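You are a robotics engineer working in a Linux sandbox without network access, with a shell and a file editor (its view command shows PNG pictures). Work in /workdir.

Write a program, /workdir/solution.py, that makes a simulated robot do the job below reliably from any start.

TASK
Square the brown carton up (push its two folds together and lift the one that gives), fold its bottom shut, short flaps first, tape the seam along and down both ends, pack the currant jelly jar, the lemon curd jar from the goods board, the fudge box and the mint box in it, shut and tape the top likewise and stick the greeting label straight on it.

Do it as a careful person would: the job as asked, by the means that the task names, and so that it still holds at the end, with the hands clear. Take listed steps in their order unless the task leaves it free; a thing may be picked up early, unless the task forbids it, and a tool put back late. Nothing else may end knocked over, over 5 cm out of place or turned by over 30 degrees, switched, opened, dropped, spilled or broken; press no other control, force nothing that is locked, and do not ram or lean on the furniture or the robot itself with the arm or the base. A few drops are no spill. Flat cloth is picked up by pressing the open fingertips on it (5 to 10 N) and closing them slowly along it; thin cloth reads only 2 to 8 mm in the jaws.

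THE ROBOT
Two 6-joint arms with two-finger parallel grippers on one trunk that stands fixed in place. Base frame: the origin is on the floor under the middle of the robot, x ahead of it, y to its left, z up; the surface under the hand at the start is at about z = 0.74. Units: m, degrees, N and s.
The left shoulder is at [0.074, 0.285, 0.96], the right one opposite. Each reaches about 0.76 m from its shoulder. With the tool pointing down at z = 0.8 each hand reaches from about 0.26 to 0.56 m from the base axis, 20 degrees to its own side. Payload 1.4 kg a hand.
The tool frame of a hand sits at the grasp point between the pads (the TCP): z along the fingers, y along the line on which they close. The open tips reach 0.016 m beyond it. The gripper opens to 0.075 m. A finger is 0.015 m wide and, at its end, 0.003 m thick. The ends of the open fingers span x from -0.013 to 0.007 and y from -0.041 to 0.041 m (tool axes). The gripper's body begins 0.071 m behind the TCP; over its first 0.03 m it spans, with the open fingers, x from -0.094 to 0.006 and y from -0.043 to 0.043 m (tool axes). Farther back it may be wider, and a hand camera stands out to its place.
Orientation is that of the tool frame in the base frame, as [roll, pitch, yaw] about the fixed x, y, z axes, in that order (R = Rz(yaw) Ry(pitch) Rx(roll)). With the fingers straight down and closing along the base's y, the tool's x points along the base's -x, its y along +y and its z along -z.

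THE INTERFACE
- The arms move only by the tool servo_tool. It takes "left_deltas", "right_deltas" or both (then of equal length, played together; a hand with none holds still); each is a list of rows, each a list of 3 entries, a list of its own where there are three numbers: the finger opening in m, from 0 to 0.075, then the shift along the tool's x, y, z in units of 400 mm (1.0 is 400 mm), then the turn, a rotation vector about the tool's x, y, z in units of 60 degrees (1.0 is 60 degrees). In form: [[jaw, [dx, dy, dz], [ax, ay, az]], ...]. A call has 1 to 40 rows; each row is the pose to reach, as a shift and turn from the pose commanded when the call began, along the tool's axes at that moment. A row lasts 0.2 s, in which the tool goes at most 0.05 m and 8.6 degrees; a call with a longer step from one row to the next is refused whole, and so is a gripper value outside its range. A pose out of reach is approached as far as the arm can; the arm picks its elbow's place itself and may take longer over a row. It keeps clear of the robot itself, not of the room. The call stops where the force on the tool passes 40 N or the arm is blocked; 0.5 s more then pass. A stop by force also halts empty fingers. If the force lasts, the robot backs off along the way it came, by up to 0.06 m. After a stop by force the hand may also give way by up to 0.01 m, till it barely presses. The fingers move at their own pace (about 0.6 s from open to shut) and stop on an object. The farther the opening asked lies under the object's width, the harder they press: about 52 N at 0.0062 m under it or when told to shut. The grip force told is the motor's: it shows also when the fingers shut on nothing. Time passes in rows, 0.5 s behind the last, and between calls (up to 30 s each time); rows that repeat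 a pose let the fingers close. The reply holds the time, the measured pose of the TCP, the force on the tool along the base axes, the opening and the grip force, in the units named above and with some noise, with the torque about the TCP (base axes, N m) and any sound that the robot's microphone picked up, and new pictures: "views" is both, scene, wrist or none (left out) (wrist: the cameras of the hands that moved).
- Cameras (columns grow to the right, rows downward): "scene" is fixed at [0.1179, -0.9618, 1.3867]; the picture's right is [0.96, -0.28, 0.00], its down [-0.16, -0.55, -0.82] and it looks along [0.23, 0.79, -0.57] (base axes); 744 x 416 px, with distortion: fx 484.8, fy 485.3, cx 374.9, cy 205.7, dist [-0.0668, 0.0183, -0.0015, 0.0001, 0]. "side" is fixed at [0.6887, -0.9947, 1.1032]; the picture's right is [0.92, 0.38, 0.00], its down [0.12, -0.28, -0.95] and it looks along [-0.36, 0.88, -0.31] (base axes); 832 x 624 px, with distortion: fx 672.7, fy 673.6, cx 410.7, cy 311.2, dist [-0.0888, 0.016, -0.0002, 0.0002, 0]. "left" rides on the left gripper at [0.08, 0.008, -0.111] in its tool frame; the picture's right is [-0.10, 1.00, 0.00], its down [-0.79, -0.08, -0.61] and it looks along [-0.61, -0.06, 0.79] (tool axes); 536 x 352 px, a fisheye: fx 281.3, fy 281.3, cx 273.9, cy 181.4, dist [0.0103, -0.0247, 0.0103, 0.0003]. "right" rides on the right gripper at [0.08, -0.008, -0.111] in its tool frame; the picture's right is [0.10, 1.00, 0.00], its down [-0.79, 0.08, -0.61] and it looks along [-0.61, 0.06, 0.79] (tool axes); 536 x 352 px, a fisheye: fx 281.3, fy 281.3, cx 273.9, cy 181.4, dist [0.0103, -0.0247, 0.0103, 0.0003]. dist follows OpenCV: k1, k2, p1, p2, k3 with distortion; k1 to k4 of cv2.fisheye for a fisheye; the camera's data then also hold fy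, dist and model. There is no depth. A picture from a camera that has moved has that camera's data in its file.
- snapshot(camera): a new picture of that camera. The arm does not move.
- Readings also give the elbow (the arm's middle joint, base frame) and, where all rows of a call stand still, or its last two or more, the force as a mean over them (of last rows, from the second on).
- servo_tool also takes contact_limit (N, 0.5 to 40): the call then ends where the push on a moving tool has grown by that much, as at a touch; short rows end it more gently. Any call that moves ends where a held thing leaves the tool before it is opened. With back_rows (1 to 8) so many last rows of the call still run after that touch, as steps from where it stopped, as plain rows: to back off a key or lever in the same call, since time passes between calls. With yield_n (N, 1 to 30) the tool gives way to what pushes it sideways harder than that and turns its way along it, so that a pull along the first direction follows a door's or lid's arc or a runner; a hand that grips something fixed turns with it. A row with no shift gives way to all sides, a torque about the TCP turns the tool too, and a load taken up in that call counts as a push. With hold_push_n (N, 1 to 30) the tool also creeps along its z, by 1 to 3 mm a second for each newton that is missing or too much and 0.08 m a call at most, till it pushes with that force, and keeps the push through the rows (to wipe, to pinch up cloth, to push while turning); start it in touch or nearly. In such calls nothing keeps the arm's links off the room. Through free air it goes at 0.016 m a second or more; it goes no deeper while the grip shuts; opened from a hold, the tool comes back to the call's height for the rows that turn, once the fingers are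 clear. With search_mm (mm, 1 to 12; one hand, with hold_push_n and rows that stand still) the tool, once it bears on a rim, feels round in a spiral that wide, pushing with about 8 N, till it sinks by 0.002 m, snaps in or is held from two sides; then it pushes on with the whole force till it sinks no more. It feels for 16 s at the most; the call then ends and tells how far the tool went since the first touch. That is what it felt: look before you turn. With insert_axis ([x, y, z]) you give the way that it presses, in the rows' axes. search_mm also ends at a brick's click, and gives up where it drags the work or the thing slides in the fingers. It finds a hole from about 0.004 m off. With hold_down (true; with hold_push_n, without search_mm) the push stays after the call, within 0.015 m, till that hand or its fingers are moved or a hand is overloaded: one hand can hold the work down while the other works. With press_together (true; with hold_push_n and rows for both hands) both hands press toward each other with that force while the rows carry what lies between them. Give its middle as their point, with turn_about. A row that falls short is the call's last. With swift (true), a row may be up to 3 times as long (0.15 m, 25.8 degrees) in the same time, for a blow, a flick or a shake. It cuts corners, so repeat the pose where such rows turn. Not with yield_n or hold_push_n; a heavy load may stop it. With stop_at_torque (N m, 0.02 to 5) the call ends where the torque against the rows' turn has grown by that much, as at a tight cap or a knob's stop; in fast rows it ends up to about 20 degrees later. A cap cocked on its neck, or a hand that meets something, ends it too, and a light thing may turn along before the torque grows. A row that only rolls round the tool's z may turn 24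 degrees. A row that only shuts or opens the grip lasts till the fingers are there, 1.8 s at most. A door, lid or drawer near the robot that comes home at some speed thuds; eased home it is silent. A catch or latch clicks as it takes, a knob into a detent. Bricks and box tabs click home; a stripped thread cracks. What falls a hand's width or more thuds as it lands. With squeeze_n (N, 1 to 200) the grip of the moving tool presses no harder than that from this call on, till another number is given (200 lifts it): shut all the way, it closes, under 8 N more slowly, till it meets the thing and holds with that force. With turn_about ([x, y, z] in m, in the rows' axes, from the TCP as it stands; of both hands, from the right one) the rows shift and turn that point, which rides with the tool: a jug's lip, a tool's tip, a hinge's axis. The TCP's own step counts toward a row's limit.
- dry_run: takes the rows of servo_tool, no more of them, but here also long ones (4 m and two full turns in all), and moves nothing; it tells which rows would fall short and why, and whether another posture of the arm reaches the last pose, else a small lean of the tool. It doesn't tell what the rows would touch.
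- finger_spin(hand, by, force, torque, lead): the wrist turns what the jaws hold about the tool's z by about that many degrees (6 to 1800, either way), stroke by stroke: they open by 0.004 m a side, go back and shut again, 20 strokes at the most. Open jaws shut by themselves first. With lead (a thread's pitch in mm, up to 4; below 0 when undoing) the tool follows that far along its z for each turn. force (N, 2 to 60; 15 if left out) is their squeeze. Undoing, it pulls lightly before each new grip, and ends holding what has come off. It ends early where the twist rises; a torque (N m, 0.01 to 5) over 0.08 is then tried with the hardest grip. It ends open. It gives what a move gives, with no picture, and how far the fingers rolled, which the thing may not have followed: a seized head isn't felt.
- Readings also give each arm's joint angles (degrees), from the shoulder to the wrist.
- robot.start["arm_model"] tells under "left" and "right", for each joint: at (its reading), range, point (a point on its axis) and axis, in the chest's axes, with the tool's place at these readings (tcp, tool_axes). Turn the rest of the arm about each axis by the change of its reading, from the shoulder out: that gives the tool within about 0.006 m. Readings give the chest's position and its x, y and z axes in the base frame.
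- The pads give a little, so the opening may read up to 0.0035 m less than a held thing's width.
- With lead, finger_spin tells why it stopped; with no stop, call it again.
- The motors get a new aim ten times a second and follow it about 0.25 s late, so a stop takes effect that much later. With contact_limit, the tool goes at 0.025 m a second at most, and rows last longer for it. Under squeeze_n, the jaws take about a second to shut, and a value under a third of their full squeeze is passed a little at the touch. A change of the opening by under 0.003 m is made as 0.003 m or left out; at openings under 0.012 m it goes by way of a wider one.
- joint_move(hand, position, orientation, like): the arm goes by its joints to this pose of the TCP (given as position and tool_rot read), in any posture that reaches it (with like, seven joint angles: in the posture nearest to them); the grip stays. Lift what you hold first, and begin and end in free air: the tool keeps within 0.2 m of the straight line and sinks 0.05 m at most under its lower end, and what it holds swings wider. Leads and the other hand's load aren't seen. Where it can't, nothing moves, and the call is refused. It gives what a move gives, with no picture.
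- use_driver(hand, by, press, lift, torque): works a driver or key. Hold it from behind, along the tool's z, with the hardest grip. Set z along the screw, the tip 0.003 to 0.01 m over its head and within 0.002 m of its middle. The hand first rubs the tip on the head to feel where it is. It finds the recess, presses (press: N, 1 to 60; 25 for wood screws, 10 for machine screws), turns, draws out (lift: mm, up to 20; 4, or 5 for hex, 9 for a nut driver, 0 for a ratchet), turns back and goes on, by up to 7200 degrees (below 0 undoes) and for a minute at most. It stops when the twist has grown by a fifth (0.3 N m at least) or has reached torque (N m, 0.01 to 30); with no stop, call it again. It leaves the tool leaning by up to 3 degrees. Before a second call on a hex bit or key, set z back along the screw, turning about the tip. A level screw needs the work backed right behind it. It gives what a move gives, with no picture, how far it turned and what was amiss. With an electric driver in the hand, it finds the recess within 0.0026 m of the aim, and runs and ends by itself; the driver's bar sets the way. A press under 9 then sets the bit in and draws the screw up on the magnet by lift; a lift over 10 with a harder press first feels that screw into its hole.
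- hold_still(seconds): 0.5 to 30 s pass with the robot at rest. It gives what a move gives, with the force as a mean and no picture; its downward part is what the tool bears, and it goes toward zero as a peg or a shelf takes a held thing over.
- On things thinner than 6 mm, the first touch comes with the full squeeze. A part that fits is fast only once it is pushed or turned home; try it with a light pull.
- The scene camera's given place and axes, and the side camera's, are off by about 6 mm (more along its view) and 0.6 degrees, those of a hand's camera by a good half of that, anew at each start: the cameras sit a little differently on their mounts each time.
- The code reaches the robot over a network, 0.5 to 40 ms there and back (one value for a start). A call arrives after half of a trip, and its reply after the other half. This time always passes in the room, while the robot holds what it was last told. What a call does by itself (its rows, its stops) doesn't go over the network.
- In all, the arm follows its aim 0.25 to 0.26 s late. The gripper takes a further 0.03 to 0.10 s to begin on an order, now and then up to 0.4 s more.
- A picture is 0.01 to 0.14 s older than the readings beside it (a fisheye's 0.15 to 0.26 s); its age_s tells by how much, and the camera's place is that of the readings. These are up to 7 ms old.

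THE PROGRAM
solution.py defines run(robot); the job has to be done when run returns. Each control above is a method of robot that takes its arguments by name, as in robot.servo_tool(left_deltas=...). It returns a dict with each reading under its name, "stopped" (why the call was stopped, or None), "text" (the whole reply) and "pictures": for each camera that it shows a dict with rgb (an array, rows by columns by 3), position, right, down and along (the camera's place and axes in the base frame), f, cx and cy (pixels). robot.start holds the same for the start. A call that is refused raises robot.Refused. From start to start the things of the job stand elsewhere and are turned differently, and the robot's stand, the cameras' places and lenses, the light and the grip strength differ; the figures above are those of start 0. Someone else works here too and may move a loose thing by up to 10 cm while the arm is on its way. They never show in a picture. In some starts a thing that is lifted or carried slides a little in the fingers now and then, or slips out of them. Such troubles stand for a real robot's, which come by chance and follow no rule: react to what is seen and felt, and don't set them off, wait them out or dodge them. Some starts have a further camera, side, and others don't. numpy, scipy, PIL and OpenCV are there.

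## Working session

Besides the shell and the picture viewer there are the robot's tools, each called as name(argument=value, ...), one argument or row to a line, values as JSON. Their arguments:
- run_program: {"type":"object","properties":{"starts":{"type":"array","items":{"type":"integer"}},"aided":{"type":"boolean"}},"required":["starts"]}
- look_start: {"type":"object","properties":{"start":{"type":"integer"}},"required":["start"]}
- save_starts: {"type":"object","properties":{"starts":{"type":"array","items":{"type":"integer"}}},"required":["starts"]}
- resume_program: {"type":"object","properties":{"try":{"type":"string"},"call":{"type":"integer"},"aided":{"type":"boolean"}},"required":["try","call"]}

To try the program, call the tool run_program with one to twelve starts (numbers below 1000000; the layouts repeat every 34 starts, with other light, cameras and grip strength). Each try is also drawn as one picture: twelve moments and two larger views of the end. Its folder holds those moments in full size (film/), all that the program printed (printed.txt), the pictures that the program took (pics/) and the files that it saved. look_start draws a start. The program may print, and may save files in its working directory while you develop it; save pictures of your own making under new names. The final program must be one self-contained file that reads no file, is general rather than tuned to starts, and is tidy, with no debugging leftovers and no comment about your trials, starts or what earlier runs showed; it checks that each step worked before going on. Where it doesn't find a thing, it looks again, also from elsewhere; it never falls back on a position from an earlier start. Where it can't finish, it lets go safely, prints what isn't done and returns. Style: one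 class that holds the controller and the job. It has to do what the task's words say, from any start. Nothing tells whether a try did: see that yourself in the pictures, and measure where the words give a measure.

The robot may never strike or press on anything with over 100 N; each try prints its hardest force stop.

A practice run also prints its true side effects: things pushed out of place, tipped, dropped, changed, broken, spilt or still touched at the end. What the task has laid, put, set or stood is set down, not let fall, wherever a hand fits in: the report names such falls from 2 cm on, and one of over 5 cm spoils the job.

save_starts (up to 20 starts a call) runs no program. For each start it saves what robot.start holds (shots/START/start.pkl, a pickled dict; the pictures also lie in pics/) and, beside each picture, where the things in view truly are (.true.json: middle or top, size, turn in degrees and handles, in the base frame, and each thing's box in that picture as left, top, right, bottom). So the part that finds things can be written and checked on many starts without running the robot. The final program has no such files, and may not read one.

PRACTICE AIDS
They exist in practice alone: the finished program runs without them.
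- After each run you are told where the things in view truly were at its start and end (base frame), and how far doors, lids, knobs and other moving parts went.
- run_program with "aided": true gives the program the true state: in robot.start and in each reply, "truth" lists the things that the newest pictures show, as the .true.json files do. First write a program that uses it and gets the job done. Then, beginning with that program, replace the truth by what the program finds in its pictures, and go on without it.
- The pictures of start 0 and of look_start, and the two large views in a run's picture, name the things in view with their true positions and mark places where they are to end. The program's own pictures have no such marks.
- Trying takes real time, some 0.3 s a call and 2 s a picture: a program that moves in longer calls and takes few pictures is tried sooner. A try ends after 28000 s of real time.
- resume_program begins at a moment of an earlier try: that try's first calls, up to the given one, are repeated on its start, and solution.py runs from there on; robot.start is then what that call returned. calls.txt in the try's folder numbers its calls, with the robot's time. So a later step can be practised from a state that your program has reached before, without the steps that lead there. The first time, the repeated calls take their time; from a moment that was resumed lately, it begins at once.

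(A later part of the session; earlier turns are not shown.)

```bash
cd /workdir && wc -l src/*.py && cat dev/onpaper.py
```

```text
   259 src/00_head.py
   226 src/10_kin.py
   188 src/20_move.py
    92 src/30_cam.py
   159 src/40_cal.py
   145 src/50_fit.py
   161 src/55_scene.py
   109 src/60_see.py
   148 src/70_square.py
   138 src/72_carry.py
   146 src/74_fold.py
   282 src/76_tape.py
    82 src/78_turn.py
   111 src/80_pack.py
    71 src/82_label.py
    88 src/90_run.py
     3 src/99_tail.py
  2408 total
import sys;sys.path.insert(0,'/workdir/dev')
from paper import *
import traceback
class Paper(X):
    def __getattribute__(s,k):
        v=object.__getattribute__(s,k)
        if k.startswith('plan_') :
            def f(*a,**kw):
                p=v(*a,**kw)
                if sys._getframe(1).f_code.co_name not in('squaring_place','plan_packing','shove','<listcomp>') and not s.quiet:k=='plan_pinch' or s.out.append(f"{k[5:9]}{getattr(p,'hand',' ')[0].strip().upper()}{p.worth*1e3:.0f}")
                return p
            return f
        return v
    quiet=False
    def look_around(s):pass
    def inspect(s,expected,*a,**k):s.note('carton',expected);s.rest(*HANDS);return expected
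    def size_up(s,views,frame,*a,**k):return frame,1
    def locate(s,name,*a):return s.at[name]
    def snap(s,n):return None
    def lookout(s,*a,**k):return None
    def route(s,*a,**k):
        t=time.process_time()
        try:return super().route(*a,**k)
        finally:
            t=time.process_time()-t;f=sys._getframe(2)
            if t>3:s.out.append(f'(route {t:.0f}s {f.f_code.co_name}:{f.f_lineno})');pickle.dump(({x:y for x,y in s.__dict__.items() if x!='robot'},a,k),open(f'/workdir/tmp/route{f.f_lineno}.pkl','wb'))
    def confirm(s,views,name,frame,*a):return frame
    def grip(s,hand,jaw,*a,**k):
        super().grip(hand,jaw,*a,**k);f=sys._getframe(1).f_code.co_name;return sys._getframe(1).f_locals['width'] if f=='grasp' else .003
    def roll(s,*a,**k):super().roll(*a,**k);return ['rip']*3
    def mark_gun(s):pass
    def gauge_gun(s):s.bearing['right']=place(s.load['right'].frame,ROLLER)
    def line(s,left=None,right=None,**k):
        for h,p in zip(HANDS,(left,right)):
            if p is not None:
                m=s.solve(h,np.reshape(p,(-1,4,4)))[1].min()
                if m<1.5:f=sys._getframe(1);f=f.f_back if f.f_code.co_name in('roll','leave') and f.f_back.f_code.co_name!='roll' else f.f_back.f_back if f.f_code.co_name=='roll' else f;s.out.append(f'<{h[0]}{m:.0f}@{f.f_lineno}>')
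        return super().line(left,right,**k)
    def stamp(s,*a):super().stamp(*a);s.sounds.append('rip');return True
    def miss(s,h):return 0*UP
    def pinch(s,p):s.out.append(f'P{p.worth*1e3:.0f}@{heading(p.alongs[0]):.0f}>{heading(p.alongs[-1]):.0f}');super().pinch(p)
    fake=.003
    def drag(s,t):s.out.append('drag');super().drag(t)
def go(n):
    b=Paper(Dry(n));layout(b,n);b.out=[];t=time.time()
    try:
        for name,step in b.steps():step();b.out.append('|')
    except Exception as e:b.out.append(f"FAILED {e!r} {[f'{f.name}:{f.lineno}' for f in traceback.extract_tb(e.__traceback__)[1:]]}")
    print(n,b.at['carton'][:2,3].round(2),*b.out,f"{b.reply['time']:.0f}s/{time.time()-t:.0f}s",flush=True)
import faulthandler
for n in map(int,sys.argv[1:]):faulthandler.dump_traceback_later(240,exit=True);go(n)
```

```bash
cd /workdir && cat src/00_head.py src/55_scene.py
```

```text
"""Erect, tape, pack, seal and label a carton with a two-armed robot.

All planning is done in true base coordinates. The joint readings carry constant offsets, which are
measured from overlapping pictures at the outset and are taken out of every reading and command.
"""
import itertools
import re
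from types import SimpleNamespace

import cv2
import numpy as np
from scipy import sparse
from scipy.linalg import block_diag
from scipy.optimize import least_squares
from scipy.spatial.transform import Rotation

HANDS = ("left", "right")
SIDE = {"left": -1.0, "right": 1.0}
MATE = {"left": "right", "right": "left"}
TABLE = 0.74
EX, EY, UP = np.eye(3)
DOWN = np.diag([-1.0, 1.0, -1.0])

# The arm: link lengths (m), the forearm's crook, the TCP seen from the wrist's centre, joint ranges.
UPPER_ARM, FOREARM, WRIST, CROOK = 0.264, 0.2522, 0.074, np.radians(13.76)
SHOULDER_OUT, SHOULDER_Z = 0.02, 0.96
WRIST_TO_TCP = np.array([0.044, 0.0, 0.1662])
JOINT_RANGE = np.radians([[-148, 173], [-88, 118], [2, 175], [-88, 88], [2, 178], [-118, 118]])
WORKING_RANGE = np.radians([[-110, 120], [-88, 118], [30, 175], [-88, 88], [12, 168], [-118, 118]])
JOINT_STIFFNESS = np.array([80.0, 80.0, 80.0, 10.0, 10.0, 10.0])
JOINT_FLEX = np.radians([0.0, 0.04, 0.04, 0.45, 0.9, 0.0])
JOINT_PLAY = np.radians([0.13, 0.04, 0.02, 0.02, 0.04, 0.03])
JOINT_LAG = np.radians([0.17, 0.45, 0.43, 0.33, 0.3, 0.3])
GREATEST_LEAD = np.array([0.082, np.radians(13.3)])
TIP, FINGERTIPS = 0.015, 14
ARM_DOUBT = np.r_[np.radians([1.5, 0.6, 0.6, 3, 3, 4]), [0.01] * 3, [0.015] * 3, [0.003, 0.003, 0.006], [0.005] * 3]
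VIEW_DOUBT = np.array([0.0007] * 3 + [0.002] * 3)
OPEN = 0.075

REST = {"left": (-25, 5, 100, 55, 90, 0), "right": (-35, 5, 100, 55, 90, 0)}

# Postures (degrees) high over the table whose pictures overlap and tell the joints' offsets apart.
SURVEY = {
    "left": [(46, 22, 110, 69, 131, 6), (32, 29, 80, 73, 113, -91), (31, 22, 94, 48, 81, -92),
             (40, 10, 133, -16, 111, -95), (26, -20, 97, 74, 123, -64), (-33, 22, 116, 76, 45, -11),
             (21, 31, 87, 71, 85, 96), (37, -22, 110, 66, 57, 71), (13, 5, 138, -10, 71, 94)],
    "right": [(-35, 13, 128, 6, 47, 68), (-11, 33, 94, 68, 46, 89), (-15, 33, 82, 70, 101, 87),
              (-21, 25, 107, 76, 50, -22), (58, -32, 107, 76, 89, 91), (-19, -24, 103, 73, 120, -70),
              (-2, 12, 134, -11, 133, -76), (21, 7, 126, 12, 131, -91), (16, 33, 75, 70, 115, -84)],
}


class Unfinished(Exception):
    """A step did not work and cannot be mended."""


def unit(v):
    v = np.asarray(v, float)
    return v / np.linalg.norm(v, axis=-1, keepdims=True)


def rotation(vector):
    return Rotation.from_rotvec(np.asarray(vector, float)).as_matrix()


def rotvec(matrix):
    return Rotation.from_matrix(matrix).as_rotvec()


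def spin(axis, degrees):
    """Rotation about coordinate axis 0, 1 or 2; degrees may be an array."""
    a = np.radians(degrees)
    out = np.zeros(np.shape(a) + (3, 3))
    i, j = (axis + 1) % 3, (axis + 2) % 3
    out[..., axis, axis] = 1
    out[..., i, i] = out[..., j, j] = np.cos(a)
    out[..., j, i] = np.sin(a)
    out[..., i, j] = -np.sin(a)
    return out


def pose(position=(0, 0, 0), matrix=np.eye(3)):
    position, matrix = np.asarray(position, float), np.asarray(matrix, float)
    out = np.zeros(np.broadcast_shapes(position.shape[:-1], matrix.shape[:-2]) + (4, 4))
    out[..., :3, :3], out[..., :3, 3], out[..., 3, 3] = matrix, position, 1
    return out


def inverse(frame):
    return np.linalg.inv(frame)


def place(frame, points):
    """Points given in a frame, or in each of several frames, in the parent frame."""
    points = np.asarray(points, float)
    shift = frame[..., :3, 3] if points.ndim == 1 else frame[..., None, :3, 3]
    return points @ np.swapaxes(frame[..., :3, :3], -1, -2) + shift


def shifted(frame, by):
    out = np.array(frame)
    out[..., :3, 3] += by
    return out


def backed(tool, by):
    """Tool poses drawn back along their fingers."""
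    return shifted(tool, -by * tool[..., :3, 2])


def blend(a, b, t):
    turn = rotation(rotvec(b[:3, :3] @ a[:3, :3].T) * t)
    return pose(a[:3, 3] + (b[:3, 3] - a[:3, 3]) * t, turn @ a[:3, :3])


def aim(z, x):
    """Tool axes with the fingers along z and the flat side as near to x as that allows."""
    z = unit(z)
    y = unit(np.cross(z, x))
    return np.stack([np.cross(y, z), y, np.broadcast_to(z, y.shape)], -1)


def attitude(yaw=0.0, pitch=0.0, roll=0.0, lean=0.0):
    """Tool axes: fingers down, pitched toward the heading yaw, leaned sideways, rolled about themselves."""
    return spin(2, yaw) @ spin(1, -np.asarray(pitch)) @ spin(0, lean) @ DOWN @ spin(2, roll)


def tip_at(point, axes):
    """Tool pose that has the fingertips at a point."""
    return pose(np.asarray(point, float) - TIP * axes[..., 2], axes)


def heading(v):
    return np.degrees(np.arctan2(v[1], v[0]))


def wrap(degrees, period=360.0):
    return (degrees + period / 2) % period - period / 2


def options(*values):
    """All combinations of some values, one array for each."""
    return np.array(np.meshgrid(*values, indexing="ij"), float).reshape(len(values), -1)


def lattice(*values):
    return options(*values).T


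def block(frame, size, rounding=0.0, seamless=()):
    """A box about a frame, its upright edges rounded; at its seamless ends (1, -1 along z) no edge shows."""
    return SimpleNamespace(frame=frame, half=np.asarray(size, float) / 2, rounding=rounding, seamless=seamless)


def brick(centre, size):
    return block(pose(centre), size)


def disc(centre, diameter, height):
    return block(pose(centre), [diameter, diameter, height], diameter / 2)


STANCES = attitude(*options(np.arange(-180, 180, 15), np.arange(5, 66, 10), np.arange(-180, 180, 30)))

# A colour has a hue where its tones, less those of the table's wood, give over 1 with these weights.
HUES = {"red": (3.3, 0, 0), "yellow": (0, -2.5, 0), "green": (-2.5, -1.5, 0), "blue": (-0.8, 1.6, 0),
        "white": (0, 1.5, 3)}
JAR = [disc([0, 0, 0.035], 0.0515, 0.0705), disc([0, 0, 0.071], 0.044, 0.002)]
BOX = [brick([0, 0, 0.021], [0.05, 0.07, 0.042]), brick([0, 0, 0.0418], [0.042, 0.034, 0.0006])]
BOARD = 0.008
ROLLER, ROLLER_RADIUS = np.array([0.1055, -0.06, 0.029]), 0.013
GUN_BALLS = np.array([(0.028 * np.cos(a), 0.028 * np.sin(a), 0.029, 0.03) for a in np.radians(np.arange(0, 360, 60))]
                     + [(0.065, -0.035, 0.029, 0.03), (0.1055, -0.06, 0.042, 0.015), (0.1055, -0.06, 0.016, 0.015)]
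                     + [(x, -0.025, 0.029, 0.02) for x in (-0.12, -0.15, -0.175)])

# Each thing's parts about the middle of its foot, points of a telling hue, and the turn that leaves it alike.
SHAPES = {
    "tape gun": ([disc([0, 0, 0.029], 0.108, 0.048), disc([0, 0, 0.029], 0.074, 0.051),
                  disc(ROLLER, 0.026, 0.052), brick([-0.124, -0.025, 0.029], [0.127, 0.021, 0.031])],
                 [("red", (0.022, 0, 0.055)), ("red", (-0.022, 0, 0.055)), ("red", (-0.125, -0.025, 0.04))], 360),
    "label": ([brick([0, 0, 0.0745], [0.114, 0.076, 0.001])],
              [("red", (0.047, 0.031, 0.075)), ("white", (0.028, 0, 0.075)), ("white", (-0.032, 0, 0.075))], 180),
    "fudge box": (BOX, [("green", (0, 0.026, 0.04)), ("green", (0, -0.026, 0.04))], 180),
    "mint box": (BOX, [("blue", (0, 0.026, 0.04)), ("blue", (0, -0.026, 0.04))], 180),
    "currant jelly jar": (JAR, [("red", (0, 0, 0.02))], 0),
    "lemon curd jar": (JAR, [("yellow", (0, 0, 0.025))], 0),
    "goods board": ([brick([0, 0, BOARD / 2], [0.18, 0.18, BOARD])], [], 90),
}
GOODS = ("currant jelly jar", "lemon curd jar", "fudge box", "mint box")

# The other shapes that the goods may show after a fall, and a jar's own frame when it lies with its lid toward y.
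TIPPED = {name: [([brick([0, 0, 0.026], [0.0515, 0.072, 0.001])], [(hue, (0, -0.028, 0.03))], 360)]
          for name, hue in zip(GOODS[:2], ("red", "yellow"))}
TIPPED.update({name: [([brick([0, 0, z / 2], [x, y, z])], [(hue, (0.4 * x, 0.4 * y, z)), (hue, (-0.4 * x, -0.4 * y, z))], 180)
                      for x, y, z in ((0.05, 0.042, 0.07), (0.042, 0.07, 0.05))]
               for name, hue in zip(GOODS[2:], ("green", "blue"))})
LYING = pose([0, -0.036, 0.026], spin(0, -90))

# The hand just fits into the carton, upright and with its camera outside. For each of the goods: the hand's place in the
# carton's frame, its camera's heading, its lean, and how far off the middle it holds the thing.
SLOTS = dict(zip(GOODS, [(-0.071, 0.001, 177, 0, 0), (-0.01, 0.041, 107, 0, 0),
                         (0.076, -0.027, 0, -17, 0.015), (0.068, 0.023, 0, 14, 0.006)]))

# The carton's frame: x along the seam toward the right wall, y toward the front wall, z toward the top.
LENGTH, WIDTH, HEIGHT, CARD, FLAP = 0.21, 0.15, 0.101, 0.0035, 0.076
HINGE = {"left": 0.047, "right": 0.047, "front": 0.0515, "back": 0.0515}
OPPOSITE = {"left": "right", "right": "left", "front": "back", "back": "front"}
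ENDS = {"bottom": -1, "top": 1}
FLAT, SPRUNG, RELAXED, SHUT = 88.0, 15.0, 7.0, 0.0528
GRIPPED, SETTING_TIME = 55, 15
LIKELY, SURE = 0.33, 0.45
HOLDING, STEADYING = 8.5, 12.0
SEAM_END, END_WALL, FIRST_LEAN, LAST_LEAN = 0.097, LENGTH / 2 + CARD + ROLLER_RADIUS, 15, 50
TAIL = (-0.012, -0.031, -0.048)

# Where, with either end up, and at what heading of the seam both arms reach the carton best and keep apart.
WORK_PLACE, WORK_HEADING = {"bottom": (0.43, -0.145), "top": (0.445, -0.195)}, {"bottom": 138, "top": 131}


class CartonPacker:
    """The controller and the job."""

    def __init__(self, robot):
        self.robot = robot
        self.reply = robot.start
        self.base = {h: np.array([0.06, -0.3 * SIDE[h], 0.0]) for h in HANDS}
        self.offset = {h: np.zeros(6) for h in HANDS}
        self.stand = {h: np.eye(4) for h in HANDS}
        self.load = {h: None for h in HANDS}
        self.sense = {h: np.zeros(6) for h in HANDS}
        self.push = {h: np.zeros(3) for h in HANDS}
        self.bearing = {h: TIP * UP for h in HANDS}
        self.sent = {h: self.read_pose(h) for h in HANDS}
        self.goal = {h: self.joints(h) for h in HANDS}
        self.trim = {h: np.zeros(6) for h in HANDS}
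        self.jaw = {h: OPEN for h in HANDS}
        self.sounds = []
        self.mount = {}
        self.fixed = {}
        self.wood = {}
        self.at = {}
        self.shapes = dict(SHAPES)
        self.packed = ()
        self.tacked = ()
        self.strips = ()
        self.taped = ()
        self.fallen = None
        self.gun_home = None
        self.gun_marks = None
        self.shear = FLAT
        self.bends = {key: 0.0 for key in itertools.product(ENDS, HINGE)}
        self.obstacles = {
            "table": block(pose([0.6, 0, TABLE - 0.1]), [0.9, 2.0, 0.2]),
            "plate": block(pose([0.04, 0, 0.851]), [0.264, 1.0, 0.076]),
            "left shoulder": block(pose(self.base["left"] + 0.92 * UP), [0.15, 0.15, 0.16], 0.075),
            "right shoulder": block(pose(self.base["right"] + 0.92 * UP), [0.15, 0.15, 0.16], 0.075),
            "mast": block(pose([0.0, 0, 1.3]), [0.07, 0.07, 0.9], 0.035),
        }


    # ------------------------------------------------------------------ the things on the table

    def parts(self, name):
        return list(self.plates(self.shear, self.bends).values()) if name == "carton" else self.shapes[name][0]

    def forget(self, name):
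        """A thing that is in the hand, or gone, is no obstacle."""
        self.obstacles = {key: box for key, box in self.obstacles.items() if not key.startswith(name)}

    def note(self, name, frame):
        """Record where a thing stands."""
        self.forget(name)
        self.at[name] = frame
        parts = self.plates(self.shear, self.bends) if name == "carton" else dict(enumerate(self.parts(name)))
        if name == "tape gun":
            parts["frame"] = block(pose([0.06, -0.035, 0.029], spin(2, -25)), [0.12, 0.05, 0.058])
        if name == "label":
            self.obstacles["feeder"] = block(frame @ pose([0.0255, 0, 0.037]), [0.118, 0.12, 0.074])
        self.obstacles.update(zip((f"{name} {key}" for key in parts), self.posed(parts.values(), frame)))

    def is_over(self, frame, name):
        """Whether a frame stands over the goods board, or over the upright carton."""
        size = [LENGTH, WIDTH, 1] if name == "carton" else [0.18, 0.18, 1]
        return bool(self.distance(frame[:3, 3], block(self.at[name], size)) < 0)

    def grounded(self, name, frame):
        """A thing's frame set level on what lies below it."""
        raised = name in GOODS and (self.is_over(frame, "goods board") or self.is_over(frame, "carton"))
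        return pose(np.r_[frame[:2, 3], TABLE + BOARD * raised], spin(2, heading(frame[:3, 0])))

    def search(self, views, name, frame, reach, turns=None):
        """The best place for a thing within reach of a frame, or None where the pictures do not show it."""
        parts, hues, period = self.shapes.get(name, (self.parts(name), [], 360))
        places = self.likely_places(views, parts, frame, reach, period / 2 if turns is None else turns)
        if name == "label":
            places += [(at @ pose(matrix=spin(2, 180)), score) for at, score in places]
        taken = [at[:2, 3] for other, at in self.at.items() if other not in (name, "carton", "goods board")]
        rated = [(score ** 2 * min(share + 0.1, 0.4), at) for at, score in places
                 if all(np.linalg.norm(at[:2, 3] - spot) > 0.045 for spot in taken)
                 for share in [min(self.hue_share(views, at, hues))] if share > 0.1]
        return max(rated, key=lambda pair: pair[0])[1] if rated else None

    def rate(self, views, name, frame, reach):
        """A thing's best frame near a given one, and how well its edges and hues fit there."""
        parts, hues, period = self.shapes.get(name, (self.parts(name), [], 360))
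        frame, fit = max((self.match(views, name, parts, frame, far, 500 * far * (period > 0)) for far in (reach, 2.5 * reach)),
                         key=lambda found: found[1])
        return frame, fit - 0.22 * (max(self.hue_share(views, frame, hues)) <= 0.1)

    def confirm(self, views, name, frame, reach=0.012):
        """A thing's exact frame if it plainly stands near the given one, else None."""
        frame, fit = self.rate(views, name, frame, reach)
        return frame if fit > (0.6 if name.endswith(("box", "gun")) else LIKELY) else None

    def discover(self, views, name, frame, reach):
        """Look for a thing within reach of a frame, lying in any way that it can; says whether it is found."""
        found = [(None, LIKELY, self.shapes[name])]
        for shape in (SHAPES[name], *TIPPED.get(name, ())):
            self.shapes[name] = shape
            at = self.search(views, name, frame, reach)
            if at is not None:
                found.append((*self.rate(views, name, self.grounded(name, at), 0.008), shape))
        frame, _, self.shapes[name] = max(found, key=lambda entry: entry[1])
        if frame is not None:
            self.note(name, frame)
        return frame is not None

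    def take_stock(self, views, points):
        """Find the table's edge, the leaflet and all the things of the job."""
        wood = self.grid(pose(TABLE * UP), (0.35, 0.65), (-0.6, 0.3), 0.01)
        for hand in HANDS:
            samples = [self.resample(view, wood) for view in views if view.name == hand]
            self.wood[hand] = np.median(np.vstack([self.tones(rgb[seen]) for rgb, seen in samples]), 0)
        nearest = np.sort(points[self.on_table(points, True), 0])[2]
        rim = self.grid(pose(TABLE * UP), (nearest - 0.07, nearest + 0.03), (-0.6, 0.2), 0.003)
        self.edge = rim[self.level_field(views, rim)[2:-6, :, 0].mean(1).argmax() + 2, 0, 0]
        self.obstacles["table"] = brick([self.edge + 0.5, 0, TABLE - 0.1], [1.0, 2.0, 0.2])
        self.note_leaflet(points)
        for name in ("tape gun", "label", "fudge box", "mint box", "currant jelly jar", "lemon curd jar", "carton"):
            start = pose([0.5, -0.15, TABLE + BOARD * (name in GOODS)])
            if name == "carton":
                start = self.lying(start)
            for spot in (None, (0.4, 0.15), (0.4, -0.4), (0.6, 0.1), (0.55, -0.25), (0.3, -0.1)):
                if spot:
                    views = views + [self.lookout("left" if spot[1] > -0.15 else "right", np.r_[spot, TABLE])]
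                frame = self.search(views, name, start, (0.35, 0.6))
                frame, fit = (None, 0) if frame is None else self.rate(views, name, frame, 0.005)
                if fit > LIKELY:
                    self.note(name, frame)
                    break
            else:
                raise Unfinished(f"the {name} is not found")
        middle = pose(np.r_[np.mean([self.at[name][:2, 3] for name in GOODS], 0), TABLE], self.at["mint box"][:3, :3])
        self.note("goods board", self.match(views, "goods board", self.parts("goods board"), middle, 0.008, 3)[0])

    def note_leaflet(self, points):
        """The leaflet is the largest leaning plane among the points above the table."""
        points = points[(np.abs(points - [0.75, -0.3, TABLE + 0.17]) < [0.3, 0.4, 0.15]).all(1)]
        if len(points) < 30:
            return
        a, b, c = points[np.random.default_rng(0).integers(len(points), size=(3, 500))]
        normals = unit(np.cross(b - a, c - a) + 1e-9 * UP)
        inside = (np.abs(((points - a[:, None]) * normals[:, None]).sum(-1)) < 0.003) & (np.abs(normals[:, 2:]) < 0.8)
        points = points[inside[inside.sum(1).argmax()]]
        normal = np.linalg.svd(points - points.mean(0))[2][2]
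        face = pose(points.mean(0), aim(normal * np.sign(normal[2]), UP))
        low, high = np.percentile(place(inverse(face), points)[:, 1], [3, 97])
        middle = [(TABLE + 0.12 - face[2, 3]) / face[2, 0], (low + high) / 2, -0.05]
        self.obstacles["leaflet"] = block(face @ pose(middle), [0.38, max(high - low + 0.12, 0.47), 0.1])

    def lookout(self, hand, target, distance=0.3, steepness=60, earlier=(), dip=20):
        """Take a picture of a point from a clear posture, as unlike the earlier ones as can be."""
        azimuth = heading(target - self.base[hand])
        axes = attitude(*np.meshgrid(azimuth + np.arange(-75, 76, 15), np.arange(-45, 61, 15),
                                     np.arange(-120, 121, 30))).reshape(-1, 3, 3)
        sight = np.tile(axes @ spin(1, -dip)[:, 2], (2, 1))
        away = np.repeat([distance, 1.25 * distance], len(axes))
        eyes = target - away[:, None] * sight
        tools = pose(eyes - np.tile(axes @ self.mount[hand][:3, 3], (2, 1)), np.tile(axes, (2, 1, 1)))
        effort = np.abs(self.solve(hand, tools)[0] - self.goal[hand]).max(1)
        cost = (np.degrees(np.arcsin(-sight[:, 2])) - steepness) ** 2 / 40000 + 0.1 * (away - distance) + 0.004 * effort
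        for view in earlier:
            cost = cost + 0.05 * np.maximum(sight @ unit(target - view.frame[:3, 3]) - 0.6, 0)
        best = self.choose(hand, tools[:, None], cost, enough=0.045, jaw=0)[0]
        self.go(hand, tools[best], 0, hold=2)
        return self.snap(hand)

    def locate(self, name, hand, steepness=60):
        """Look a thing up afresh; it may have been moved, or have fallen."""
        views, last = [], self.at[name]
        self.rest(MATE[hand])
        for attempt in range(5):
            spot = last[:3, 3] + 0.04 * UP - (0.04 * last[:3, 0] if name == "tape gun" else 0)
            views.append(self.lookout(hand, spot, 0.25 + 0.05 * min(attempt, 2), steepness, views))
            frame = None if self.fallen else self.confirm(views, name, last)
            if frame is not None:
                self.note(name, frame)
            if frame is not None or attempt and self.discover(views, name, last, 0.1 + 0.03 * attempt):
                return self.at[name]
        raise Unfinished(f"the {name} is not found again")

    def reach_for(self, name, plan, jaw, back):
        """Bring an open hand just short of a thing and look that it is still there: the plan, made exact."""
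        for attempt in range(4):
            frame, chosen = self.at[name], plan()
            hand, near = chosen.hand, backed(frame @ chosen.grip, back)
            self.make_way(hand, near)
            self.go(hand, near, jaw)
            self.settle(hand)
            seen = self.confirm([self.snap(hand)], name, frame, 0.008)
            if seen is not None:
                self.note(name, seen)
                if np.abs(seen - frame)[:2, 3].max() > 0.005:
                    self.line(**{hand: backed(seen @ chosen.grip, back)}, speed=0.06)
                return chosen
            if np.abs(self.locate(name, hand) - frame)[:2, 3].max() < 0.005 and attempt:
                self.go(hand, near, jaw)
                self.settle(hand)
                return chosen
        raise Unfinished(f"the {name} is not where the hand looks for it")
```

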